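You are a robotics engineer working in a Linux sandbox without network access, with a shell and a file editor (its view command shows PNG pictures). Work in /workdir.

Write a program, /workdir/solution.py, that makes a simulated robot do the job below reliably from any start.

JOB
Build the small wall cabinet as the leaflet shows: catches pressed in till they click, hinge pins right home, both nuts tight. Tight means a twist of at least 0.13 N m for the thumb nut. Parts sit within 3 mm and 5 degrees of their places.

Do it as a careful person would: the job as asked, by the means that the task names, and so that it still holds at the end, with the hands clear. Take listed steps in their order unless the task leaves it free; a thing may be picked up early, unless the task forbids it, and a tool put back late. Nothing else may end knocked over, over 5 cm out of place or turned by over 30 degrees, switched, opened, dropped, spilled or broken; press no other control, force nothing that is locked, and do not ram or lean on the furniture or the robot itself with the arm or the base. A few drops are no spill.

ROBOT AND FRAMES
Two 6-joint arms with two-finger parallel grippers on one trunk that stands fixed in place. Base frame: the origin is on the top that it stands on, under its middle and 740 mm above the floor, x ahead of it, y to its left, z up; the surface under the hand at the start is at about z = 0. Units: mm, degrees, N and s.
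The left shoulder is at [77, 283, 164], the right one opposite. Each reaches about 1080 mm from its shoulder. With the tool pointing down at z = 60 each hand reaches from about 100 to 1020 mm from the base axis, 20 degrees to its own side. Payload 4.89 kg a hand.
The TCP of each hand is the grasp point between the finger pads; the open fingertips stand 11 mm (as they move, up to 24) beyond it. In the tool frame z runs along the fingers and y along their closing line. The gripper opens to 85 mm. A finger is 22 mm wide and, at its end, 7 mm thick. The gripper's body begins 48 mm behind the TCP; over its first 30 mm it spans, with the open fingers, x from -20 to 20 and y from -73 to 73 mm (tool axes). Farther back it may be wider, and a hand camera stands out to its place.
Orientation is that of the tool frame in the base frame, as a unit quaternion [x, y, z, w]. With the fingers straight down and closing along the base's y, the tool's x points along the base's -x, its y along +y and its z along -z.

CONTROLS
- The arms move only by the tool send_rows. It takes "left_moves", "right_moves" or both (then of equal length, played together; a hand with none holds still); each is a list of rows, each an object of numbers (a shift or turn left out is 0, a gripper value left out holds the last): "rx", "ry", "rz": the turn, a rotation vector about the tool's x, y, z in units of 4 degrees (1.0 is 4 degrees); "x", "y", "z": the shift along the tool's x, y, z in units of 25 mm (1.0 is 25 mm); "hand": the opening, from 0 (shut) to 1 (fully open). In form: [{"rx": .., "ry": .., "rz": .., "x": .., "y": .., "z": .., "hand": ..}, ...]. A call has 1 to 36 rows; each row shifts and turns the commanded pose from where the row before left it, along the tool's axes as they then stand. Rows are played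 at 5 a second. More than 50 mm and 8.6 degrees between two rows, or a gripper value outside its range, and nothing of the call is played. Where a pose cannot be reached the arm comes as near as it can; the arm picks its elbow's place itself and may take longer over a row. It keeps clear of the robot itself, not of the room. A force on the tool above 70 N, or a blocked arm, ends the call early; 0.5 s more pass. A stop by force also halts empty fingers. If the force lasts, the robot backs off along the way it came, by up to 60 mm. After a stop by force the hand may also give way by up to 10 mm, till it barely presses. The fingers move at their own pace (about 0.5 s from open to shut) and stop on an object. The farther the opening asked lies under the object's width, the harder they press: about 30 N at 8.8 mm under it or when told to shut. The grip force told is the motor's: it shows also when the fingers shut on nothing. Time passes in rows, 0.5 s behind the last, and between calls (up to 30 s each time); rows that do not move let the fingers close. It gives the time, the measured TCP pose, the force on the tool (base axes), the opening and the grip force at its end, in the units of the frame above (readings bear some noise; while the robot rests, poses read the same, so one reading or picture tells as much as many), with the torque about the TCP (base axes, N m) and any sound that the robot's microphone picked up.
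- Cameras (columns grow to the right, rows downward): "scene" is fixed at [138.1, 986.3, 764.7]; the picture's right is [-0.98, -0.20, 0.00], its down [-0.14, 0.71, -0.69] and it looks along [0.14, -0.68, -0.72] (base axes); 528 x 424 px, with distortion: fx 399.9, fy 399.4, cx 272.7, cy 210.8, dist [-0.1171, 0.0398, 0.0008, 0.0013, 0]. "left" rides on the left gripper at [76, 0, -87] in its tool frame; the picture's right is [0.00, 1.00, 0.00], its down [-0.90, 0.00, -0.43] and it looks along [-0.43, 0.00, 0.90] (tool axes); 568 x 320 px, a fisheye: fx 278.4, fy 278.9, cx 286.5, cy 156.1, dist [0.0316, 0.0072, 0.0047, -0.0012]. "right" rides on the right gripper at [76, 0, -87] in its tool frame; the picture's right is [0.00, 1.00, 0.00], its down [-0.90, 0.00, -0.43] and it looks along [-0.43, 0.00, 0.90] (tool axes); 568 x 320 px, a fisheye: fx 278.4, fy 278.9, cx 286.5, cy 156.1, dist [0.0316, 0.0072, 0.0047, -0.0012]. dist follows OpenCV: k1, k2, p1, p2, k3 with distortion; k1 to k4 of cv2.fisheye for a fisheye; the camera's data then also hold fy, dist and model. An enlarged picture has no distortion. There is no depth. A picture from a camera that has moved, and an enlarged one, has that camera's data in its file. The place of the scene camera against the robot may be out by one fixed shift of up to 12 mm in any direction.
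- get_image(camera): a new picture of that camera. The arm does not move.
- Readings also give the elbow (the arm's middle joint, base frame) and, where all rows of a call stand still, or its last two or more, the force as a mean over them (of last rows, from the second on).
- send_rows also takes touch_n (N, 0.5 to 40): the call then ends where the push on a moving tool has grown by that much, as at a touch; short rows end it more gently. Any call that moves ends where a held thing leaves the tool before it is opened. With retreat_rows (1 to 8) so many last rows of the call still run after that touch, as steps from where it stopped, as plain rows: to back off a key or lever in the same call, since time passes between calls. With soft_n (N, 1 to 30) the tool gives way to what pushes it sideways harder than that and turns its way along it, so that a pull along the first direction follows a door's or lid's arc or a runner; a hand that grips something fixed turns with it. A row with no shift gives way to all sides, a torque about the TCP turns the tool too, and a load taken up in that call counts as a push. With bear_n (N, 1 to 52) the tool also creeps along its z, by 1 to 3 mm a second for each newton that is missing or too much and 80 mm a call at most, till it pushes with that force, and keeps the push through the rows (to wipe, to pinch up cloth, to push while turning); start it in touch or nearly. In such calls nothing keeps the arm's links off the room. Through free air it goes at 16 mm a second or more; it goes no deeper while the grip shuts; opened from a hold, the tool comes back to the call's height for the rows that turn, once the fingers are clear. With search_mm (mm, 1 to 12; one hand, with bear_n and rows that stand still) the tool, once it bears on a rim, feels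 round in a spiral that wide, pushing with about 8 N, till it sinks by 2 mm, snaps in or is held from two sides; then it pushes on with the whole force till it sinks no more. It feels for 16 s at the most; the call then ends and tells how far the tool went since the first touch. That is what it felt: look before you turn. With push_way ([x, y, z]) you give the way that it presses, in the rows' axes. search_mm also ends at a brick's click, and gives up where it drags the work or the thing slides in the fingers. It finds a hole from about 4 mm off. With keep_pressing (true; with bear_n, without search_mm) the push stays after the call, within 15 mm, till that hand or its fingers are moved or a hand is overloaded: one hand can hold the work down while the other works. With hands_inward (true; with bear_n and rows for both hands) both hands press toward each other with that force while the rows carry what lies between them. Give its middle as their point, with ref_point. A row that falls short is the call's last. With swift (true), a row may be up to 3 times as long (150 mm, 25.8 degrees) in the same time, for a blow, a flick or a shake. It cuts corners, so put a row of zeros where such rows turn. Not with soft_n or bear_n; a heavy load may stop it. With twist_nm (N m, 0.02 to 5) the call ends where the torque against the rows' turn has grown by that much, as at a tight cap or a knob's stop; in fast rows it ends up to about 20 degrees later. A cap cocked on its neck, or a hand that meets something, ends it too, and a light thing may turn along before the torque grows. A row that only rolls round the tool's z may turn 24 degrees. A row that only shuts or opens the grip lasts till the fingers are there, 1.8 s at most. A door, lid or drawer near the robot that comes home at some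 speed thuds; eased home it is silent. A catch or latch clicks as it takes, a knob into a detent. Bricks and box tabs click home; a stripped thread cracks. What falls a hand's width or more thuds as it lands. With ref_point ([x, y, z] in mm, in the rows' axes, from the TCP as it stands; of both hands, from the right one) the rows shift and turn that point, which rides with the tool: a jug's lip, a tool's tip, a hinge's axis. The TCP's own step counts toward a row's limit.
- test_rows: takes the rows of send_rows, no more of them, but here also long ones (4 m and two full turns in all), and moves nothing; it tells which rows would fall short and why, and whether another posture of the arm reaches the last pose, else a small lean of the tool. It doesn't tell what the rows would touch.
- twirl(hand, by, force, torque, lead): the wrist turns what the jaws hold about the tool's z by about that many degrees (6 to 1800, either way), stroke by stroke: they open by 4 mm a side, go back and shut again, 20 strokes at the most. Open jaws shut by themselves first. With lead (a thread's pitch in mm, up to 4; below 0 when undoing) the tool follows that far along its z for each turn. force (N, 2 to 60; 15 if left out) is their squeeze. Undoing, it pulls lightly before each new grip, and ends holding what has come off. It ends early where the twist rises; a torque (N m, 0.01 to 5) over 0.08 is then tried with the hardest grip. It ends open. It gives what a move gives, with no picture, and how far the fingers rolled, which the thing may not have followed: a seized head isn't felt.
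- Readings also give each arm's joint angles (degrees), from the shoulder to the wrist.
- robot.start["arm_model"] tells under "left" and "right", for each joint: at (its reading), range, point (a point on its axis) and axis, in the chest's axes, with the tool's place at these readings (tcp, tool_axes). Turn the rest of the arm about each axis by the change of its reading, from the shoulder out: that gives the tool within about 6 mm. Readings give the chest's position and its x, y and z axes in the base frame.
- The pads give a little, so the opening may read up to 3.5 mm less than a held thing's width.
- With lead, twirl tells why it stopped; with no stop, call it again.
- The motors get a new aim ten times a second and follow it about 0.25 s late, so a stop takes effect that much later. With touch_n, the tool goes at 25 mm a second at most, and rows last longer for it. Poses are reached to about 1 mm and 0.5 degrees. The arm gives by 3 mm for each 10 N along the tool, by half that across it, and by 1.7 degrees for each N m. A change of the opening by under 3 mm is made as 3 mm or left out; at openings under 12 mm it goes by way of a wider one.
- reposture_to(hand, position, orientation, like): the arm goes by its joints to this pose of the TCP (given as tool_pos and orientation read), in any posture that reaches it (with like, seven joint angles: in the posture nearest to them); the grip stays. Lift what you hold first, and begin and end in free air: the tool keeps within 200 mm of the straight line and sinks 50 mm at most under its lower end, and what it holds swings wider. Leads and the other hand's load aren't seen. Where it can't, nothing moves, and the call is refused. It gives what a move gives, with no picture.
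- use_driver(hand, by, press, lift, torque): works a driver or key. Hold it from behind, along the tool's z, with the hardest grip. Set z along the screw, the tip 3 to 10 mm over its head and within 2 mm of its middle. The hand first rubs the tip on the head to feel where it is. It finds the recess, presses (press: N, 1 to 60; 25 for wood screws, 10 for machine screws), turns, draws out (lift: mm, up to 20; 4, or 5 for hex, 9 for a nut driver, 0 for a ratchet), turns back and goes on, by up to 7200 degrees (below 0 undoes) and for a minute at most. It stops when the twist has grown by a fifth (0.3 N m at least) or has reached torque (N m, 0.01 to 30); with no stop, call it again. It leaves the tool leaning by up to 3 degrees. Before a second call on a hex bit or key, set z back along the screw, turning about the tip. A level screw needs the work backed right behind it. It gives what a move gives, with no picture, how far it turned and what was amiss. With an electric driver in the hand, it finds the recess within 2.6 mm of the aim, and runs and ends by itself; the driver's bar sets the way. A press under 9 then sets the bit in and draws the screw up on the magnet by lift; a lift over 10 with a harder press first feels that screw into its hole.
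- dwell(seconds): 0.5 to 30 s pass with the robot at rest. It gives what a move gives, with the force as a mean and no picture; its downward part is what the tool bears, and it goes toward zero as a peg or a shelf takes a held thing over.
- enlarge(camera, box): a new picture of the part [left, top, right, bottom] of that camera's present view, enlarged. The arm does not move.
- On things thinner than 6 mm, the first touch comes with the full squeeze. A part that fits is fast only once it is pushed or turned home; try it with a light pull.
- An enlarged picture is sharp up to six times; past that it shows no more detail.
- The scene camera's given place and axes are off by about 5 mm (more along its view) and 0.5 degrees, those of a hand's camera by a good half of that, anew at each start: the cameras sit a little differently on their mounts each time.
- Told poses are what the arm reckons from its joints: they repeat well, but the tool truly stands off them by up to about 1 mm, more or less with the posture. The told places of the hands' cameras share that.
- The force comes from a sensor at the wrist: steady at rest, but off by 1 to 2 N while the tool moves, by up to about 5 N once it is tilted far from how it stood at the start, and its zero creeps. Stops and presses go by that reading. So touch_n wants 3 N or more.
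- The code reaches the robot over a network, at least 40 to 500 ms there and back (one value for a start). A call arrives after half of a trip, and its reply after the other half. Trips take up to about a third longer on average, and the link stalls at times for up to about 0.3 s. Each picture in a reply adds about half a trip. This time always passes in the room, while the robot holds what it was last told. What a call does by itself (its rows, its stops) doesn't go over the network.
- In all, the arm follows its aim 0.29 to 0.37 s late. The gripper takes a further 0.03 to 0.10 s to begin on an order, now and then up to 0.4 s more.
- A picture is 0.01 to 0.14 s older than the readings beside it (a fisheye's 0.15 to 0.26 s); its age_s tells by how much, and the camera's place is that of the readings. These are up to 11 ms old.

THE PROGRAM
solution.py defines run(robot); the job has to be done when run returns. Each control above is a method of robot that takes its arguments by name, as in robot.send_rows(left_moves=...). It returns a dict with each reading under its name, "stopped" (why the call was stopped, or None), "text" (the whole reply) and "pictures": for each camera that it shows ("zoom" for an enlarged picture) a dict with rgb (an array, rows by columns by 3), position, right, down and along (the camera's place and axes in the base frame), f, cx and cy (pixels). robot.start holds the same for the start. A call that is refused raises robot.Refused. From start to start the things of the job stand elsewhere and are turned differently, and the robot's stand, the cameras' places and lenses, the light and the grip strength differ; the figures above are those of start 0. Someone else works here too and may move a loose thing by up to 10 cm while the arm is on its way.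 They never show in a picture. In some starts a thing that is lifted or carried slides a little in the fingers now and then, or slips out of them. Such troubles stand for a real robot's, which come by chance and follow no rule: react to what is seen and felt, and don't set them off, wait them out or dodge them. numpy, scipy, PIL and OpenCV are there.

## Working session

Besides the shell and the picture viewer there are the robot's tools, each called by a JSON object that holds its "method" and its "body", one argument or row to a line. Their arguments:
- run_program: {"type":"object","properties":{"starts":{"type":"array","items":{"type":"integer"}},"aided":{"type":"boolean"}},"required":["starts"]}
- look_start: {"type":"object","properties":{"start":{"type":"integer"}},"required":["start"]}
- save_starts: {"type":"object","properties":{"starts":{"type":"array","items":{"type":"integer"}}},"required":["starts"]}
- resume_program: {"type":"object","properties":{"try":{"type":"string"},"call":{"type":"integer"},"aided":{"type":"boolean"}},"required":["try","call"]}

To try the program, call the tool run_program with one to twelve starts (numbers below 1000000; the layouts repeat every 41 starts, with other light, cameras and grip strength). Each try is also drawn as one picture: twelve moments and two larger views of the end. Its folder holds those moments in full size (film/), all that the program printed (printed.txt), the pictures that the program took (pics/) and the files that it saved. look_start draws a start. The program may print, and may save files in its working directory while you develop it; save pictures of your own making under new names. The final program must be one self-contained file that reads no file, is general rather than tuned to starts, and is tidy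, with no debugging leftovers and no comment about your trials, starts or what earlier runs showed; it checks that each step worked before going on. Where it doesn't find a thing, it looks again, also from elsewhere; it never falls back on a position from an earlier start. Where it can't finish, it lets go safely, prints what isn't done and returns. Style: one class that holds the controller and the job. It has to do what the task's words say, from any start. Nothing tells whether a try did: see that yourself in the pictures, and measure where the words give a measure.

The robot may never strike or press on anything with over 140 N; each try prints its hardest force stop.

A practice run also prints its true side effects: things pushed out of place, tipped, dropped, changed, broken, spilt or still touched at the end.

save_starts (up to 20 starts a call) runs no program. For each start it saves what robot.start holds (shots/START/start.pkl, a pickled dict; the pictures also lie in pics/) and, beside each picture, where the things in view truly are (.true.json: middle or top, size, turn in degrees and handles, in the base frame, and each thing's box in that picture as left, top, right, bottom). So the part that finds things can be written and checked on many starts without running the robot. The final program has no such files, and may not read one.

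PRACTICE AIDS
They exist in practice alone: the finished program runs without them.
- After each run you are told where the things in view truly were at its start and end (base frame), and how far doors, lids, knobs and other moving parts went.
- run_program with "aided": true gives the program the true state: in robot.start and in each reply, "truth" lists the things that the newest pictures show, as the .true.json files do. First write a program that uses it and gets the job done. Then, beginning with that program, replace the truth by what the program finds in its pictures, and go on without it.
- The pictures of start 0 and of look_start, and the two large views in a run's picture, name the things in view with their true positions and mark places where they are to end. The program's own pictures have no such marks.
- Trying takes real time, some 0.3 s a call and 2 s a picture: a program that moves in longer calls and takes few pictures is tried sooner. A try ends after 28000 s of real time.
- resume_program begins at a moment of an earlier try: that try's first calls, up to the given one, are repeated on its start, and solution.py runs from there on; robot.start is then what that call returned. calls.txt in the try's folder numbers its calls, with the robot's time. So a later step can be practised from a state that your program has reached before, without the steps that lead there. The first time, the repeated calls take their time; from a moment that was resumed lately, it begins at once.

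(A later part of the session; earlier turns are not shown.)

```bash
cd /workdir && cat src/30_vision.py src/35_fit.py src/40_find.py
```

```text
    # ------------------------------------------------------------------ pictures

    @staticmethod
    def camera_axes(picture):
        return Rotation.from_matrix(np.array([picture["right"], picture["down"], picture["along"]]).T).as_matrix()

    def shoot(self, hand, points, near=False):
        """An enlarged picture from a hand at rest that just holds these points."""
        seen = at(inv(self.pose(hand) @ self.mount[hand]), points)
        seen = seen[:, :2] / np.maximum(seen[:, 2:], 0.4 * norm(seen)[:, None])
        low, high = seen.min(0), seen.max(0)
        middle, half = (low + high) / 2, max((high - low).max() / 2, 0.17)
        ends = np.array([middle - (half, 0), middle + (half, 0)])
        lens = self.lens[hand]
        angle = np.arctan(norm(ends))
        angle = angle * (1 + np.polyval(np.r_[lens["dist"][::-1], 0], angle ** 2))
        pixels = (lens["cx"], lens["cy"]) + lens["f"] * angle[:, None] * unit(ends)
        rows, columns = lens["rgb"].shape[:2]
        row = int(np.clip(pixels[:, 1].mean(), 4, rows - 4))
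        box = [int(np.clip(pixels[0, 0], 0, columns - 60)), row - 4, int(np.clip(pixels[1, 0], 60, columns)), row + 4]
        picture = self.call("enlarge", camera=hand, box=box)["pictures"]["zoom"]
        tool = self.pose(hand)
        tool[:3, :3] = self.axes_fix @ self.camera_axes(picture) @ MOUNT[:3, :3].T
        picture = {"rgb": picture["rgb"].astype(np.float32), "f": picture["f"], "hand": hand, "tool": tool,
                   "centre": np.array([picture["cx"], picture["cy"]]), "width": self.width(hand)}
        picture["free"] = self.free_view(picture, near)
        return picture

    @staticmethod
    def ring(centre, radius, count=16):
        angles = np.linspace(0, 2 * np.pi, count, endpoint=False)
        return np.asarray(centre, float) + radius * np.c_[np.cos(angles), np.sin(angles), np.zeros(count)]


    def camera(self, picture):
        return picture["tool"] @ self.mount[picture["hand"]]

    @staticmethod
    def project(picture, points):
        """Pixels of points given in the camera's frame."""
        return picture["centre"] + picture["f"] * points[..., :2] / np.maximum(points[..., 2:], 1.0)

    def free_view(self, picture, near):
        """The mask of a picture's pixels that neither the robot nor its load hides; near things only the hands hide."""
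        hand = picture["hand"]
        balls = []
        for h, T in ((hand, picture["tool"]), (OTHER[hand], self.pose(OTHER[hand]))):
            arm = self.joints(h, T)
            balls += [self.hand_balls(h, T) + (0, 0, 0, 2.0 if h in self.calibrated else 6.0)]
            balls += [links + (0, 0, 0, 14.0) for links in (arm or ())[1:2 if h == hand else 4] if not near]
        balls = np.vstack(balls)
        centres = at(inv(self.camera(picture)), balls[:, :3])
        mask = np.ones(picture["rgb"].shape[:2], np.uint8)
        for centre, radius in zip(centres, balls[:, 3]):
            if centre[2] > radius + 4:
                across = unit(np.cross(centre, (1.0, 0.0, 0.0)))
                rim = at(np.c_[across, np.cross(unit(centre), across), centre, centre], self.ring((0, 0, 0), radius))
                cv2.fillConvexPoly(mask, self.project(picture, rim).clip(-4000, 4000).astype(np.int32), 0)
        mask[:4], mask[-4:], mask[:, :4], mask[:, -4:] = 0, 0, 0, 0
        return mask

    def in_sight(self, picture, points):
        """Which of the points (camera frame) the picture shows."""
        pixels = self.project(picture, points).clip(0, np.array(picture["free"].shape[::-1]) - 1).astype(int)
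        return (points[..., 2] > 10) & (picture["free"][pixels[..., 1], pixels[..., 0]] > 0)

    def flatten(self, picture, image, centre, cells, scale):
        """An image of the picture as a map of the level plane round a centre, and where that map holds."""
        steps = np.arange(-cells, cells + 1) * scale
        points = np.asarray(centre, float) + np.dstack([*np.meshgrid(steps, steps), np.zeros((len(steps),) * 2)])
        points = at(inv(self.camera(picture)), points)
        blur = 0.4 * scale * picture["f"] / max(self.camera(picture)[2, 3] - centre[2], 50.0)
        pixels = self.project(picture, points).astype(np.float32)
        flat = cv2.remap(cv2.GaussianBlur(image, (0, 0), blur), pixels[..., 0], pixels[..., 1], cv2.INTER_LINEAR,
                         None, cv2.BORDER_REPLICATE)
        return flat, self.in_sight(picture, points)

    @staticmethod
    def traced(edges, mapping):
        """Edges on a plane that `mapping` takes points to: places, directions and normals to the brighter side."""
        places = mapping(edges[:, :3])
        along = unit(mapping(edges[:, :3] + 0.1 * edges[:, 3:6]) - places)
        normals = along[:, ::-1] * (-1, 1)
        normals[((mapping(edges[:, :3] + 0.1 * edges[:, 6:]) - places) * normals).sum(1) < 0] *= -1
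        return places, along, normals

    def scan(self, picture, shade, outline, pose, radius, turns, scale, count=1):
        """The best places (score, pose) of an outline, shifted up to a radius from a pose and turned about z."""
        eye = self.camera(picture)[:3, 3]
        level = at(pose, outline(at(inv(pose), eye))[:, :3])[:, 2].mean()
        centre = np.r_[pose[:2, 3], level]
        poses = [shift(*centre) @ spin(UP * turn) @ shift(*-centre) @ pose for turn in turns]
        traces = [self.traced(moved(T, outline(at(inv(T), eye))),
                              lambda p: (eye + (p - eye) * (level - eye[2]) / (p[:, 2:] - eye[2]) - centre)[:, :2] / scale)
                  for T in poses]
        margin = int(max(np.abs(trace[0]).max() for trace in traces)) + 2
        cells = margin + int(radius / scale)
        flat, seen = self.flatten(picture, shade(picture["rgb"]), centre, cells, scale)
        flat = cv2.GaussianBlur(flat, (0, 0), 0.7)
        slope = np.array(np.gradient(flat)[::-1])
        maps = np.float32(np.r_[slope / (np.hypot(*slope) + 0.03 * np.abs(flat) + 1.0), [np.ones_like(flat)]] * seen)
        scores = []
        for places, _, normals in traces:
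            sums = []
            for layer, values in zip(maps, (*normals.T, 1.0)):
                template = np.zeros((2 * margin + 1,) * 2, np.float32)
                np.add.at(template, tuple(np.round(places[:, ::-1] + margin).astype(int).T), values)
                sums.append(cv2.matchTemplate(layer, template, cv2.TM_CCORR))
            scores.append((sums[0] + sums[1]) / (0.2 * len(places) + 0.8 * np.maximum(sums[2], 0.4 * len(places))))
        best, which = np.max(scores, 0), np.argmax(scores, 0)
        rows, columns = np.nonzero(best >= cv2.dilate(best, np.ones((2 * int(6 / scale) + 3,) * 2)))
        order = np.argsort(-best[rows, columns])[:count]
        return [(float(best[r, c]), shift(*(np.array([c, r]) - cells + margin) * scale) @ poses[which[r, c]])
                for r, c in zip(rows[order], columns[order])]

    def support(self, picture, name, pose, blur=1.2):
        """How well a picture's edges follow the outline of a thing at a pose, up to 1."""
        sort = KINDS[name]
        if (sort.shade, blur) not in picture:
            image = cv2.GaussianBlur(sort.shade(picture["rgb"]), (0, 0), blur)
            slope = np.dstack(np.gradient(image)[::-1])
            picture[sort.shade, blur] = slope / (norm(slope) + (0.025 * np.abs(image) + 0.9) / blur)[..., None]
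        T = inv(self.camera(picture)) @ pose
        edges = moved(T, sort.outline(inv(T)[:3, 3]))
        seen = edges[self.in_sight(picture, edges[:, :3])]
        pixels, _, normals = self.traced(seen, lambda points: self.project(picture, points))
        columns, rows = pixels.round().astype(int).T
        return (picture[sort.shade, blur][rows, columns] * normals).sum() / (
            0.2 * len(edges) + 0.8 * max(len(seen), 0.4 * len(edges)))

    def colours(self, picture, points):
        """The picture's colours at points of the base frame."""
        pixels = self.project(picture, at(inv(self.camera(picture)), points)).astype(np.float32)[None]
        return cv2.remap(picture["rgb"], pixels, None, cv2.INTER_LINEAR, None, cv2.BORDER_REPLICATE)[0]

    def match(self, picture, shade, edges, reach):
        """For edges in the camera's frame: the nearest like edges in the picture, their normals and contrasts."""
        pixels, along, normals = self.traced(edges, lambda points: self.project(picture, points))
        steps = np.arange(-np.ceil(reach) - 3, np.ceil(reach) + 3.1, 0.5)
        profile = 0
        for offset in (-1.5, 0, 1.5):
            grid = ((pixels + offset * along)[:, None] + normals[:, None] * steps[:, None]).astype(np.float32)
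            profile += cv2.remap(shade, grid[..., 0], grid[..., 1], cv2.INTER_LINEAR, None, cv2.BORDER_REPLICATE) / 3
        slope = 2 * gaussian_filter1d(profile, 1.6, axis=1, order=1)
        slope = np.where(edges[:, 6:].any(1)[:, None], slope, np.abs(slope))
        peaks = np.zeros(slope.shape, bool)
        peaks[:, 5:-5] = (slope[:, 5:-5] >= slope[:, 4:-6]) & (slope[:, 5:-5] > slope[:, 6:-4])
        merit = np.where(peaks, np.sqrt(np.maximum(slope, 0)) * np.exp(-0.5 * (steps / reach) ** 2), 0)
        best, rows = merit.argmax(1).clip(1, len(steps) - 2), np.arange(len(edges))
        a, b, c = (slope[rows, best + k] for k in (-1, 0, 1))
        offsets = steps[best] + (0.25 * (a - c) / np.minimum(a - 2 * b + c, -1e-6)).clip(-0.5, 0.5)
        return pixels + normals * offsets[:, None], normals, np.where(merit[rows, best] > 0, b, 0)

    def fit(self, views, pose, spread, reaches=(4.0, 2.0, 1.0, 0.5), hidden=True):
        """Moves a pose till its outlines lie on the edges of the pictures.

        A view is (picture, shade, outline). `spread` tells how far the pose may be off along and round its
        own axes, `reaches` how far (mm) each round looks. Gives the pose and the share of edges found.
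        """
        spread, values, share = np.asarray(spread, float), np.zeros(6), 0.0
        shades = [np.ascontiguousarray(shade(picture["rgb"]), np.float32) for picture, shade, _ in views]

        def placed(v):
            return pose @ shift(*v[:3] * spread[:3]) @ spin(v[3:] * spread[3:])

        for reach in reaches:
            pairs = []
            for (picture, _, outline), shade in zip(views, shades):
                to_camera = inv(self.camera(picture))
                T = to_camera @ placed(values)
                edges = outline(inv(T)[:3, 3])
                if hidden:
                    edges = edges[self.in_sight(picture, at(T, edges[:, :3]))]
                if len(edges) >= 4:
                    pixels = max(reach * picture["f"] / np.median(at(T, edges[:, :3])[:, 2]), 1.5)
                    found = self.match(picture, shade, moved(T, edges), pixels)
                    pairs.append((picture, to_camera, edges[:, :3], *found, np.full(len(edges), pixels)))
            if not pairs:
                return pose, 0.0
            contrast, width = (np.concatenate([pair[i] for pair in pairs]) for i in (5, 6))
            trust = np.minimum(contrast / (0.5 * np.percentile(contrast, 70) + 1e-6), 1) * (contrast > 1.0)

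            def misses(v):
                return np.concatenate([((self.project(picture, at(to_camera @ placed(v), points)) - aims) * normals)
                                       .sum(1) for picture, to_camera, points, aims, normals, _, _ in pairs])

            for softness in (1.0, 0.5, 0.3, 0.3):
                miss = misses(values)
                slopes = np.array([(misses(values + 1e-3 * e) - miss) / 1e-3 for e in np.eye(6)])
                weight = trust / (1 + (miss / (softness * width)) ** 2) ** 2 / np.maximum(width / 3, 1) ** 2
                values -= np.linalg.solve(slopes * weight @ slopes.T + np.eye(6), slopes @ (weight * miss) + values)
            share = np.mean((np.abs(misses(values)) < np.maximum(0.6 * width, 1.0)) & (contrast > 1.5))
        return placed(values), share

    # ------------------------------------------------------------------ finding things

    def add(self, name, pose):
        thing = SimpleNamespace(name=name, pose=pose, seat=None, in_hand=None, width=None, sought=False, views=None)
        self.things.append(thing)
        return thing

    def forget(self, *things):
        self.things = [other for other in self.things if not any(other is thing for thing in things)]

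    def loose(self, *names):
        return [thing for thing in self.things if thing.name in names and thing.seat is None]

    def fitted(self, name):
        return [thing for thing in self.things if thing.name == name and thing.seat is not None]

    def missing(self, name):
        """How many things of a kind have not been found."""
        return KINDS[name].count - sum(part_of(thing.name) == part_of(name) for thing in self.things)

    def set_cabinet(self, pose):
        self.cabinet.pose = pose
        for thing in self.things:
            if thing.seat is not None:
                thing.pose = pose @ thing.seat

    @staticmethod
    def covers(thing, points, margin):
        outline, places = corners(thing.name, margin), at(inv(thing.pose), points)
        return ((places > outline.min(0)) & (places < outline.max(0)))[..., :2].all(-1)

    def taken_up(self, name, pose, but=None):
        """Whether another known thing is at this place."""
        carriers = ("strip", "rack") if KINDS[name].boxes[0][1][0] > 50 else ("strip",)
        return any(self.covers(thing, pose[:3, 3], 4.0) for thing in self.things
                   if thing is not but and thing.name not in carriers)

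    def spot(self, picture, name, pose, radius, turns=None, count=40):
        """The places (score, pose) round a pose where a picture shows a thing of this kind, best first."""
        sort = KINDS[name]
        turns = np.arange(0, max(sort.turn, 1), sort.step) if turns is None else turns
        scale = min(sort.scale, max(radius / 30, sort.scale / 2))
        return [(score, T) for score, T in self.scan(picture, sort.shade, sort.outline, pose, radius, turns, scale, count)
                if score > sort.least and (not sort.looks or sort.looks(lambda points: self.colours(picture, at(T, points))))]

    def heights(self, name, pose):
        """The heights at which a thing may rest at a place."""
        heights = KINDS[name].heights
        for carrier in self.loose("strip" if name in SMALL_PARTS + ("pin",) else "rack" if name == "rail" else None):
            return [max(heights) if self.covers(carrier, pose[:3, 3], 3.0) else min(heights)]
        return heights

    def along_sight(self, picture, name, pose, height):
        """A pose moved along the line of sight to rest at a height. Outside its cradle a pin lies on its head and tip."""
        sight = pose[:3, 3] - self.camera(picture)[:3, 3]
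        tilt = 4.45 if name == "pin" and abs(height - KINDS[name].heights[0]) > 2 else 0
        return frame(pose[:3, 3] + sight * (height - pose[2, 3]) / sight[2], yaw_of(pose)) @ spin((0, tilt, 0))

    def pick_out(self, name, pictures):
        """Adds the missing things of a kind where the pictures show them best and agree."""
        sort, found = KINDS[name], []
        for i, picture in enumerate(pictures if self.missing(name) else ()):
            for score, T in self.spot(picture, name, frame((*at(picture["tool"], (-20, 0, 0))[:2], sort.heights[0])), 330):
                score -= 0.12 * sum(other == name and norm(place - T[:2, 3]) < 20 for other, place in self.mistaken)
                if name in SMALL_PARTS:
                    score -= 0.4 * max(0.8 - self.openness(picture, T[:3, 3]), 0)
                if score > sort.least and 0 < T[0, 3] < 640 and norm(self.clutter[:, :2] - T[:2, 3]).min() > 12:
                    found += [(score - 0.005 * k, i, self.along_sight(picture, name, T, height))
                              for k, height in enumerate(self.heights(name, T))]
        if not found:
            return
        scores, sources, poses = (np.array(column) for column in zip(*found))
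        backing = (scores - sort.least) * np.exp(-(cdist(poses[:, :3, 3], poses[:, :3, 3]) / 12) ** 2)
        merits = scores + 0.25 * sum((backing * (sources == i)).max(1) * (sources != i) for i in set(sources))
        for k in np.argsort(-merits):
            if self.missing(name) and not self.taken_up(name, poses[k]):
                self.add(name, self.hinge_side(pictures[sources[k]], name, poses[k]) if name in ("cabinet", "door") else poses[k])

    def hinge_side(self, picture, name, pose):
        """The pose or its half turn, whichever has the knuckles where the picture shows them."""
        outline = knuckle_outline(((98, 112), (136, 150)), HINGE_Z) if name == "cabinet" else knuckle_outline(((113, 135),), 0.5)
        pose, _ = self.fit([(picture, lightness, KINDS[name].outline)], pose, (5, 5, 5, 0, 0, 2), (4, 2, 1))
        return max((pose @ S for S in HALF_TURN),
                   key=lambda T: self.scan(picture, lightness, outline, T, 4, (0,), 1.0)[0][0])

    def shows_table(self, picture, points):
        """Which of the points a picture shows at all, and which of them with the bare table behind."""
        if "hues" not in picture:
            rgb = cv2.GaussianBlur(picture["rgb"], (0, 0), 1.5)
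            hues = rgb / (rgb.sum(-1, keepdims=True) + 1)
            free = hues[picture["free"] > 0]
            green = free @ (-0.75, 1, -0.25)
            picture["hues"] = hues - np.median(free[green >= np.percentile(green, 75)], 0)
        shown = self.in_sight(picture, at(inv(self.camera(picture)), points))
        return shown, shown & (norm(self.colours(dict(picture, rgb=picture["hues"]), points)) < 0.035)

    def openness(self, picture, place):
        """The share of bare table or strip round a place."""
        around = self.ring(place * (1, 1, 0.5), 23, 24)
        shown, bare = self.shows_table(picture, around)
        for strip in self.loose("strip"):
            bare |= self.covers(strip, around, 8.0)
        return bare[shown].sum() / max(shown.sum(), 8)

    def map_table(self, pictures):
        """Notes the bare places on the table, and tall things that are not part of the job."""
        def against_table(points):
            return np.any([self.shows_table(picture, points) for picture in pictures], 0)

        points = np.array([(x, y, 0.0) for x in range(130, 560, 25) for y in range(-400, 420, 25)])
        self.bare_places = points[np.all([against_table(points + offset)[1] for offset in self.ring((0, 0, 0), 22, 8)], 0)]
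        xs, ys = np.meshgrid(np.arange(100, 640, 8.0), np.arange(-760, -150, 8.0))
        points = np.c_[xs.ravel(), ys.ravel(), np.full(xs.size, 65.0)]
        seen, bare = against_table(points)
        strange = seen & ~bare
        for thing in self.things:
            strange &= ~self.covers(thing, points, 25.0)
        strange = cv2.morphologyEx(strange.reshape(xs.shape).astype(np.uint8), cv2.MORPH_OPEN, np.ones((4, 4)))
        columns = points[strange.ravel() > 0]
        self.clutter = np.vstack([(0, 0, -1000, 0), *(np.c_[columns[:, :2], np.full((len(columns), 2), (z, 5))]
                                                      for z in (25, 45, 62, 80))])

    def add_fixtures(self, pictures):
        """The leaflet behind the cabinet, the rack under the boards and the strip under the pins."""
        if self.missing("leaflet"):
            far_side = at(self.cabinet.pose, corners("cabinet"))[:, 0].max()
            behind = frame((far_side + 30, self.cabinet.pose[1, 3], 0))
            leaflets = [entry for picture in pictures for entry in self.spot(picture, "leaflet", behind, 140, (-2, 0, 2))
                        if 0 < entry[1][0, 3] - far_side < 130]
            leaflet = self.add("leaflet", max(leaflets, key=lambda entry: entry[0])[1] if leaflets else shift(-15) @ behind)
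            self.wall = max(self.wall, leaflet.pose[0, 3] + 185)
        divider, rails = self.loose("divider"), self.loose("rail")
        if divider and rails:
            self.forget(*self.loose("rack"))
            side = np.sign(at(inv(divider[0].pose), rails[0].pose[:3, 3])[1])
            self.add("rack", divider[0].pose @ shift(0, side * 106, -35))
        pins = [thing.pose[:3, 3] for thing in self.loose("pin")]
        if len(pins) == 2 and abs(norm(pins[1] - pins[0]) - 322) < 25:
            self.forget(*self.loose("strip"))
            along = pins[1] - pins[0]
            self.add("strip", frame((*np.mean(pins, 0)[:2], 0), np.degrees(np.arctan2(along[1], along[0]))))

    def take_stock(self, pictures):
        """Notes where the parts that are not fitted yet lie."""
        self.forget(*[thing for thing in self.loose(*(SMALL_PARTS if self.calibrated else PARTS)) if thing.views is None])
        self.clutter = self.clutter[:1]
        self.pick_out("cabinet", pictures)
        if self.missing("cabinet"):
            return
        self.cabinet, = self.loose("cabinet")
        for name in LARGE_PARTS:
            self.add_fixtures(pictures)
            self.pick_out(name, pictures)
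        self.add_fixtures(pictures)
        self.map_table(pictures)
        for name in SMALL_PARTS:
            self.pick_out(name, pictures)

    def survey(self):
        """Looks over the table, and from more places if something is missing. Gives the pictures."""
        pictures = []
        for views in VIEWS:
            for hand, place, yaw in views:
                if self.go(hand, frame(place, yaw) @ DOWN, opening=85):
                    sight = at(self.pose(hand) @ MOUNT, [(-198, -270, 300), (198, 126, 300)])
                    pictures.append(self.shoot(hand, sight))
            self.take_stock(pictures)
            if len(self.mistaken) < 2 and not any(self.missing(name) for name in PARTS):
                break
        self.note("stock", [(t.name, *t.pose[:2, 3].round().tolist(), round(yaw_of(t.pose))) for t in self.things if t.seat is None])
        if self.cabinet is None:
            raise RuntimeError("the cabinet was not found")
        return pictures

    def examine(self, hand, thing, radius=14.0):
        """Measures a thing from where the hand is; False if it is not within the radius of its known place."""
        sort = KINDS[thing.name]
        picture = self.shoot(hand, at(thing.pose, corners(thing.name, radius + 6)), radius < 30)
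        if thing.views:
            pose = self.fit_freely([picture, *thing.views], thing.name, thing.pose, (3, 1.5, 1, 0.6))
            self.note(thing.name, "examine freely", round(self.support(picture, thing.name, pose), 2), pose[:3, 3].round(1), (pose - thing.pose)[:3, 3].round(1), turn_between(thing.pose, pose).round(1))
            thing.pose = pose
            return self.support(picture, thing.name, pose) > 0.4
        turns = np.arange(-3 * sort.step, 3.1 * sort.step, sort.step / 2) if sort.turn else (0,)
        if sort.turn and (sort.step > 15 or radius > 30):
            turns = np.arange(0, sort.turn, min(sort.step, 10))
        found = []
        for height in self.heights(thing.name, thing.pose) if thing.views is None else [thing.pose[2, 3]]:
            guess = self.along_sight(picture, thing.name, thing.pose, height)
            for _, T in [entry for entry in self.spot(picture, thing.name, guess, radius, turns, 5)
                         if thing.views is not None or not self.taken_up(thing.name, entry[1], thing)][:1]:
                T, share = self.fit([(picture, sort.shade, sort.fine or sort.outline)], T,
                                    (3, 3, 0.3 + 2 * sort.pitch, 0, sort.pitch, 5 * bool(sort.turn)), (2, 1, 0.5, 0.3))
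                found.append((norm(T[:2, 3] - thing.pose[:2, 3]), share, T))
        self.note(thing.name, "examine", [(round(d, 1), round(share, 2), T[:3, 3].round(1), round(yaw_of(T), 1), round(57.3 * T[2, 0], 1)) for d, share, T in found])
        if found:
            thing.pose = min(found, key=lambda entry: 0.04 * entry[0] - entry[1])[2]
        return bool(found)

    def find_cabinet(self, picture, radius=12.0):
        """Measures the cabinet in a picture; False if it is not within the radius of its known place."""
        shut = self.fitted("door")
        outline, offset = (panelled_outline, shut[0].seat) if shut else (cabinet_outline, np.eye(4))
        span = 5.0 if radius < 30 else 30.0
        gauged = picture["hand"] in self.calibrated
        score, pose = max((self.scan(picture, lightness, outline, shift(z=z) @ self.cabinet.pose @ offset, radius,
                                     np.arange(-span, span + 0.1), 1.5 if radius < 30 else 2.5)[0]
                           for z in ((0,) if gauged else (0, -8, 8))), key=lambda entry: entry[0])
        pose, share = self.fit([(picture, lightness, outline)], pose, (4, 4, 0.5 if gauged else 10, 0.05, 0.05, 2),
                               (2.5, 1.2, 0.6, 0.4))
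        if not gauged:
            pose[2, 3] = offset[2, 3]
        if shut:
            pose, _ = self.fit([(picture, lightness, face_outline)], pose, (0.3, 0.3, 0.3, 0, 0, 0.1), (1.0, 0.6, 0.4))
        pose = pose @ inv(offset)
        self.note("cabinet", round(score, 2), round(share, 2), pose[:3, 3].round(2), round(yaw_of(pose), 2))
        if share < 0.7 or score < 0.36:
            return False
        self.set_cabinet(frame(pose[:3, 3], yaw_of(pose)))
        return True

    def glance(self, hand):
        """Measures the cabinet from where the hand is."""
        picture = self.shoot(hand, at(self.cabinet.pose, corners("cabinet", 8))[1::2])
        return self.find_cabinet(picture)

    def sight_hinge(self, hand, side):
        """Measures the cabinet by the corner where a pin goes in; False if that is not near its known place."""
        middle, corner = shift(side * 124, HINGE_Y, HINGE_Z), corner_outline(side)
        pose = self.cabinet.pose @ middle
        picture = self.shoot(hand, at(pose, [(side * x, y, 0) for x in (-45, 85) for y in (-35, 90)]), True)
        score, pose = self.scan(picture, lightness, lambda eye: np.vstack([corner, barrel_outline(eye)]), pose, 18,
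                                np.arange(-6, 6.1), 1.0)[0]
        pose, share = self.fit([(picture, lightness, lambda eye: corner)], pose, (2, 2, 0, 0, 0, 1), (1.5, 0.8, 0.4))
        door = pose
        pose, ends = self.fit([(picture, lightness, barrel_ends)], pose, (1, 0, 0, 0, 0, 0), (1.5, 0.8, 0.4))
        self.note("  hinge", round(score, 2), round(share, 2), round(ends, 2), (inv(self.cabinet.pose @ middle) @ pose)[:2, 3].round(2), round(yaw_of(pose), 2), (inv(door) @ pose)[0, 3].round(2))
        if score > 0.45 and share > 0.7:
            self.set_cabinet(pose @ inv(middle))
        return score > 0.45 and share > 0.7

    def over_cabinet(self, hand, height, opening=None):
        """Takes the hand over the cabinet, the camera looking across it."""
        centre = self.cabinet.pose[:3, 3]
        yaw = (yaw_of(self.cabinet.pose) + 45) % 90 - 45
        towards = unit(np.array([60.0, 420.0 * SIDE[hand], 0.0]) - centre)
        return any(self.go(hand, frame(centre + nearer * towards, yaw) @ shift(-25, 0, height) @ DOWN, opening=opening)
                   for nearer in (0, 40, 80, 130))

    def look_for_cabinet(self, hand):
        for height, radius in ((250, 130), (340, 160)):
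            if self.over_cabinet(hand, height):
                picture = self.shoot(hand, at(self.cabinet.pose, corners("cabinet", height / 5)))
                if self.find_cabinet(picture) or self.find_cabinet(picture, radius):
                    return picture
        raise RuntimeError("the cabinet was not found")

    def calibrate(self, hand):
        """Finds how the camera sits on the hand: its tilt from the cabinet's rim, its place from the fingers."""
        high = self.look_for_cabinet(hand)
        rim, share = self.fit([(high, lightness, cabinet_outline)], self.cabinet.pose, (5, 5, 5, 1, 1, 1), (2, 1, 0.5, 0.5))
        if share > 0.8:
            turn = spin(high["tool"][:3, :3].T @ np.degrees(np.cross(rim[:3, 2], UP)))
            self.mount[hand] = shift(*MOUNT[:3, 3]) @ turn @ shift(*-MOUNT[:3, 3]) @ MOUNT
        views = []
        for opening in (24.0, 70.0):
            self.over_cabinet(hand, 150, opening)
            half, tip = self.width(hand) / 2 + 14, fingertip(self.width(hand))
            picture = self.shoot(hand, at(self.pose(hand), [(11, y, z) for y in (-half, half) for z in (tip + 12, tip - 20)]))
            picture["tool"] = np.eye(4)
            views.append((picture, lightness, lambda eye, width=picture["width"]: finger_outline(width)))
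        roughly = [self.fit(views[:1], shift(z=z), (6, 6, 0, 0, 0, 0), (7, 3, 1), hidden=False)[0] for z in (0, -7, 7)]
        fingers, share = max((self.fit(views, T, (4, 4, 4, 0, 0, 0.5), (3, 1.5, 0.6, 0.3), hidden=False) for T in roughly),
                             key=lambda fit: fit[1])
        self.mount[hand] = inv(fingers) @ self.mount[hand]
        self.note("mount", hand, round(share, 2), (self.mount[hand] - MOUNT)[:3, 3].round(2), turn_between(MOUNT, self.mount[hand]).round(2))
        self.calibrated.add(hand)
        self.find_cabinet(high)
```

```bash
cd /workdir && sed -n 205,427p src/15_shapes.py && sed -n 1,40p src/20_motion.py
```

```text
def gripped_nut(eye):
    return end_arc(eye, 9.8, -8.5, -1, 0, 64)


def gripped_catch(eye):
    return circle((0, 0, 9.5), 7, 0, 48)


def spacer_outline(eye):
    return np.vstack([circle((0, 0, 10), 7, -1, 32), circle((0, 0, 10), 3.3, 1, 20)])


def nut_outline(eye):
    return circle((0, 0, 6.5), 8.8, -1, 36)


def upturned_nut_outline(eye):
    return np.vstack([circle((0, 0, 8.5), 9.7, -1, 36), circle((0, 0, 8.5), 3, 1, 18)])


def lightness(rgb):
    return rgb.mean(-1)


def greenness(rgb):
    return rgb @ np.float32([-0.5, 2, -1])


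def redness(rgb):
    return 200 * (rgb[..., 0] - rgb[..., 1]) / (rgb[..., 0] + rgb[..., 1] + 20)


def yellowness(rgb):
    return rgb[..., 0] - rgb[..., 2]


def goldness(rgb):
    return 200 * yellowness(rgb) / (rgb[..., 0] + rgb[..., 2] + 30)


def is_gold(colours):
    body = np.mean(colours([(x, y, 4) for x in range(-32, -17, 2) for y in (-3.5, -2, 0, 2, 3.5)]), 0)
    grounds = [np.median(colours([(x, y, -14) for x in range(-10, 20, 5)]), 0) for y in (-15, 15)]
    return body[2] < 0.55 * body[0] and all(yellowness(body) > yellowness(ground) + 35 for ground in grounds) \
        and any(ground[2] > 0.6 * ground[0] for ground in grounds)


def is_magnet(colours):
    disc, rim = (np.median(lightness(colours(circle((0, 0, 10), r, 1)[:, :3]))) for r in (2.5, 6.7))
    around = np.median(lightness(colours(circle((0, 0, 0), 15, 1)[:, :3])))
    return disc > 1.7 * rim and rim < 1.15 * around


def is_black(colours):
    body = np.median(colours(circle((-3, 0, 3), 3, 1)[:, :3]), 0)
    ground = colours(circle((0, 0, -6), 17, 1)[:, :3])
    return body.max() < 125 and np.mean(greenness(ground) > 1.3 * greenness(body) + 2) > 0.7


def is_black_on_top(colours):
    return is_black(lambda points: colours(points + (3, 0, 2)))


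def is_domed(colours):
    middle, edge = (np.median(lightness(colours(circle((0, 0, 8), r, 1)[:, :3]))) for r in (1.5, 5.2))
    return middle > 0.7 * edge


def box(half, centre=(0, 0, 0), turn=(0, 0, 0)):
    return shift(*centre) @ spin(turn), np.array(half, float)


def from_above(tips, width, x=0.0, lean=0.0):
    """A grasp: the tool in the part's frame, shut to `width` along y with the middle of its tips at (x, 0, tips)."""
    return shift(x, 0, tips) @ spin((0, lean, 0)) @ DOWN @ shift(z=-fingertip(width)), width


def leaning(bottom, width, x=0.0, leans=(12, -12, 24, -24, 36, -36, 50, -50, 62, -62)):
    """Grasps with a leaning tool, the lower corner of its tips just above the part's bottom."""
    return [from_above(bottom + 1 + 11 * abs(np.sin(a)), width, x - 7 * np.cos(a) * np.sign(a), np.degrees(a))
            for a in np.radians(leans)]


def turned(grasps, turns, x=0.0):
    """The grasps, turned about the vertical and shifted along x."""
    return [(shift(x) @ S @ T, width) for T, width in grasps for S in turns]


def any_way(bottom, across, along):
    """Grasps for a round part that lies along x: across it, or from end to end."""
    return [grasp for yaw, width in ((0, across), (90, along))
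            for grasp in turned([from_above(bottom + 1.2, width)] + leaning(bottom, width), [spin(UP * yaw) @ S for S in HALF_TURN])]


def kind(outline, shade, heights, boxes, turn=180, step=2.5, scale=2.0, least=0.6, looks=None, count=1,
         pitch=0.0, grasps=(), makeshift=(), alike=(np.eye(4),), rolls=(np.eye(4),), fine=None, gripped=None,
         before=None, slants=(0,)):
    """What a kind of thing looks like, where it may lie, how big it is, how it is taken, and what lie it is turned from."""
    return SimpleNamespace(**locals())


HALF_TURN = [spin(UP * yaw) for yaw in (0, 180)]
ROUND = [spin(UP * yaw) for yaw in range(0, 360, 15)]
ROLLS = [spin((roll, 0, 0)) for roll in (0, 18, -18, 33, -33)]


def fallen_board(length, height, slots, depth, count):
    return kind(board_outline(length, height, slots, depth), yellowness, (20.0,), [box((length, 3, height))], scale=3.0,
                least=0.45, count=count, slants=[s * slant for slant in (22, 38, 54, 72, 90, 105) for s in (1, -1)],
                grasps=[from_above(height - deep, 6.0, x) for deep in (20, 9) for x in (0, 35, -35, 75, -75)], alike=HALF_TURN)


KINDS = {
    "cabinet": kind(cabinet_outline, lightness, (0.0,),
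                    [box((150, 110, 3), (0, 0, 3))] + [box((11, 10, 6), (x, y, BLOCK_TOP - 6)) for x, y in BLOCKS]
                    + [part for s in (1, -1) for part in (box((6, 110, RIM / 2), (s * 144, 0, RIM / 2)),
                                                          box((150, 6, RIM / 2), (0, s * 104, RIM / 2)),
                                                          box((26, 6.5, 6.5), (s * 124, HINGE_Y, HINGE_Z)))],
                    step=2.0, scale=3.0, least=0.58),
    "door": kind(door_outline, lightness, (30.0,),
                 [box((150, 110, 6), (0, 0, 6))] + [box((3, 3, 18), (x, y, 30)) for x, y in STUDS]
                 + [box((11, 6.5, 6.5), (s * 124, HINGE_Y, 0.5)) for s in (1, -1)], scale=3.5, least=0.55,
                 fine=face_outline,
                 grasps=[grasp for x, y in STUDS for grasp in turned(
                     [from_above(14.0, 6.0)], [frame((x, y, 0), np.degrees(np.arctan2(-x, y))) @ S for S in HALF_TURN])]),
    "leaflet": kind(leaflet_outline, lightness, (0.0,), [box((15, 212, 150), (81, 0, 127), (0, 27, 0)),
                                                         box((60, 212, 60), (130, 0, 60))],
                    turn=0, scale=3.5, least=0.35),
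    "rack": kind(None, None, (0.0,), [box((80, 123, 3), (0, 0, 3)), box((5, 123, 11), (62, 0, 11)),
                                      box((5, 123, 11), (-62, 0, 11))]),
    "strip": kind(None, None, (0.0,), [box((200, 20, 5), (0, 0, 5))] + [
        box(half, (s * x, 0, 10 + half[2])) for x, half in ((55, (3, 3, 6)), (143, (3, 8, 7)), (189, (4, 9, 4))) for s in (1, -1)]),
    "shelf": kind(shelf_outline, lightness, (42.0,), [box((102, 3, 36))], count=2, grasps=[from_above(14.0, 6.0)],
                  alike=HALF_TURN, before="fallen shelf"),
    "fallen shelf": fallen_board(102, 36, (0,), (-5, 35), 2),
    "divider": kind(divider_outline, lightness, (35.0,), [box((142, 3, 29))], step=2.0, grasps=[from_above(7.0, 6.0)],
                    alike=HALF_TURN, before="fallen divider"),
    "fallen divider": fallen_board(142, 29, GROOVES, (-28, 0), 1),
    "rail": kind(lying(rail_outline), redness, (22.0, 4.0), [box((102.5, 4, 4))], step=3.0, count=3,
                 grasps=[from_above(tips, 8.0, x) for x in (0, 30, -30) for tips in (-6.5, -3.0)], alike=HALF_TURN,
                 makeshift=[grasp for x in (0, 40, -40, 90, -90) for grasp in turned([from_above(-3.0, 8.0)], ROLLS, x)]),
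    "bar": kind(bar_outline, lightness, (4.0, 22.0), [box((80, 8, 4))], step=3.0, least=0.68, pitch=3.0,
                gripped=bar_outline,
                grasps=[from_above(-2.8, 16.0, x) for x in (0, 25, -25, 68, -68)], alike=HALF_TURN,
                makeshift=[grasp for x in (0, 68, -68) for grasp in leaning(-4, 16.0, x)]),
    "pin": kind(lying(pin_outline), goldness, (24.0, 4.8), [box((9.6, 6, 6), (-25.1, 0, 0)), box((25, 2.5, 2.5), (10, 0, 0))],
                turn=360, step=7.5, scale=1.5, looks=is_gold, count=2, rolls=ROLLS,
                grasps=turned([from_above(-4.0, 12.0)], HALF_TURN[1:], -29.0),
                makeshift=turned([from_above(-5.0, 12.0)] + leaning(-6, 12.0), HALF_TURN, -25.5)
                + turned([from_above(-3.0, 5.0)], [R @ S for R in ROLLS for S in HALF_TURN], -1.0)
                + turned([from_above(-3.0, 70.0)], [R @ spin(UP * yaw) for R in ROLLS for yaw in (90, -90)], 0.4)),
    "lying catch": kind(lying(catch_outline), greenness, (7.0,), [box((10.5, 7, 7))], turn=360, step=20.0, scale=1.2,
                        least=0.5, looks=is_black, count=2, grasps=leaning(-7, 14.0, 3.5, (50,)), before="upturned catch",
                        makeshift=[grasp for yaw, width in ((0, 14), (90, 21), (25, 19), (-25, 19), (70, 23), (110, 23))
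                                   for grasp in turned([from_above(-5.8, width)] + leaning(-7, width),
                                                       [spin(UP * yaw) @ S for S in HALF_TURN], 3.5 * (width < 20))]),
    "upturned catch": kind(upturned_catch_outline, greenness, (10.5,), [box((7, 7, 10.5))], turn=0, scale=1.0, least=0.5,
                           looks=is_black_on_top, count=2, grasps=leaning(-10.5, 14.0, 1.4, (50,)), alike=ROUND,
                           makeshift=[from_above(-8.0, 14.0)] + leaning(-10.5, 14.0)),
    "standing catch": kind(magnet_outline, lightness, (12.5, 10.5), [box((7, 7, 10.5))], turn=0, scale=1.0, least=0.73,
                           looks=is_magnet, count=2, grasps=[from_above(-0.5, 14.0, -3.0)], makeshift=leaning(-5, 14.0),
                           alike=ROUND, gripped=gripped_catch, before="lying catch"),
    "spacer": kind(spacer_outline, lightness, (10.0, 20.0), [box((7, 7, 10))], turn=0, scale=1.0, least=0.68, count=2,
                   grasps=[from_above(-4.0, 14.0)], makeshift=leaning(-9, 14.0), alike=ROUND, gripped=gripped_spacer,
                   before="lying spacer"),
    "lying spacer": kind(roller_outline(7, -10, 10), lightness, (7.0, 17.0), [box((10, 7, 7))], step=12.0, scale=1.0, count=2,
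                         grasps=leaning(-7, 14.0, 3.5, (50,)), makeshift=any_way(-7, 14, 20), alike=HALF_TURN),
    "nut": kind(nut_outline, lightness, (8.5, 18.5), [box((9, 9, 8.5))], turn=0, scale=1.0, least=0.68, looks=is_domed,
                count=2, grasps=[from_above(-5.0, 20.0)], makeshift=leaning(-8.5, 20.0), alike=ROUND, gripped=gripped_nut,
                before="lying nut"),
    "lying nut": kind(roller_outline(9.8, -8.5, 7.5), lightness, (9.7, 19.7), [box((8.5, 9.7, 9.7))], turn=360, step=12.0,
                      scale=1.0, count=2, grasps=leaning(-9.7, 20.0, 4.1, (50,)), makeshift=any_way(-9.7, 20, 17),
                      before="upturned nut"),
    "upturned nut": kind(upturned_nut_outline, lightness, (8.5, 18.5), [box((9, 9, 8.5))], turn=0, scale=1.0, least=0.68,
                         count=2, grasps=leaning(-8.5, 20.0, 2.9, (50,)), alike=ROUND,
                         makeshift=[from_above(-5.0, 20.0)] + leaning(-8.5, 20.0)),
}
BOARDS = ("shelf", "divider")
LARGE_PARTS = ("door", "shelf", "divider", "rail", "bar", "pin")
SMALL_PARTS = ("spacer", "nut", "standing catch", "lying catch")
PARTS = LARGE_PARTS + SMALL_PARTS


def part_of(name):
    return name.split()[-1]


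def lies_of(name):
    """The kinds that are the same part in its different lies."""
    return [other for other in KINDS if part_of(other) == part_of(name)]


def lies_before(name):
    """The kinds that have to be turned over to become this one."""
    before = KINDS[name].before
    return [before, *lies_before(before)] if before else []


@lru_cache(None)
def filling(name):
    """Balls that fill a kind of thing."""
    balls = []
    for centre, half in KINDS[name].boxes:
        radius = min(max(half.min(), 5.0), 10.0)
        steps = [np.linspace(-1, 1, int(np.ceil(h / radius))) * (h - radius) if h > radius + 1 else [0] for h in half]
        points = at(centre, np.reshape(np.meshgrid(*steps), (3, -1)).T)
        balls.append(np.c_[points, np.full(len(points), radius)])
    return np.vstack(balls)


def corners(name, margin=0.0):
    signs = np.reshape(np.meshgrid(*[(-1, 1)] * 3), (3, -1)).T
    return np.vstack([at(centre, signs * (half + (margin, margin, 0))) for centre, half in KINDS[name].boxes])


def across(board):
    """Grasps from straight above, across the width of a fallen board and well off its middle."""
    level = spin((np.degrees(np.arctan2(-board.pose[2, 1], board.pose[2, 2])), 0, 0))
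    length, half, depth = at(inv(level), corners(board.name)).max(0)
    return [(level @ shift(s * x) @ S @ from_above(tips - depth, 2 * half)[0], 2 * half)
            for x in sorted(np.arange(length - 8, 20, -13), key=lambda x: abs(x - 85)) for s in (1, -1)
            for tips in (-4.0, 1.0) for S in HALF_TURN]

class CabinetBuilder:
    """The controller of both arms, and the job."""

    def __init__(self, robot):
        self.robot = robot
        self.state = robot.start
        self.mount = {hand: MOUNT for hand in HANDS}
        self.held = {hand: None for hand in HANDS}
        self.things = []
        self.cabinet = None
        self.bare_places = np.zeros((0, 3))
        self.clutter = np.array([[0.0, 0.0, -1000.0, 0.0]])
        self.mistaken = []
        self.hindered = []
        self.lost = {}
        self.slots = {}
        self.calibrated = set()
        arms = np.vstack([self.arm_balls(hand, self.pose(hand)) for hand in HANDS])
        self.wall = max((arms[:, 0] + arms[:, 3]).max() + 14, 700)
        pictures, model = robot.start["pictures"], robot.start["arm_model"]
        self.lens = {hand: pictures[hand] for hand in HANDS}
        told = [np.array(model[hand]["tool_axes"]).T @ MOUNT[:3, :3] for hand in HANDS]
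        seen = [self.camera_axes(pictures[hand]) for hand in HANDS]
        self.axes_fix = Rotation.from_matrix([a @ b.T for a, b in zip(told, seen)]).mean().as_matrix()

    # ------------------------------------------------------------------ readings

    def call(self, name, **arguments):
        reply = getattr(self.robot, name)(**arguments)
        if "clock" in reply:
            self.state = reply
        return reply

    def pose(self, hand):
        T = shift(*self.state[hand + "_tool_pos"])
        T[:3, :3] = Rotation.from_quat(self.state[hand + "_orientation"]).as_matrix()
        return T

    def width(self, hand):
```

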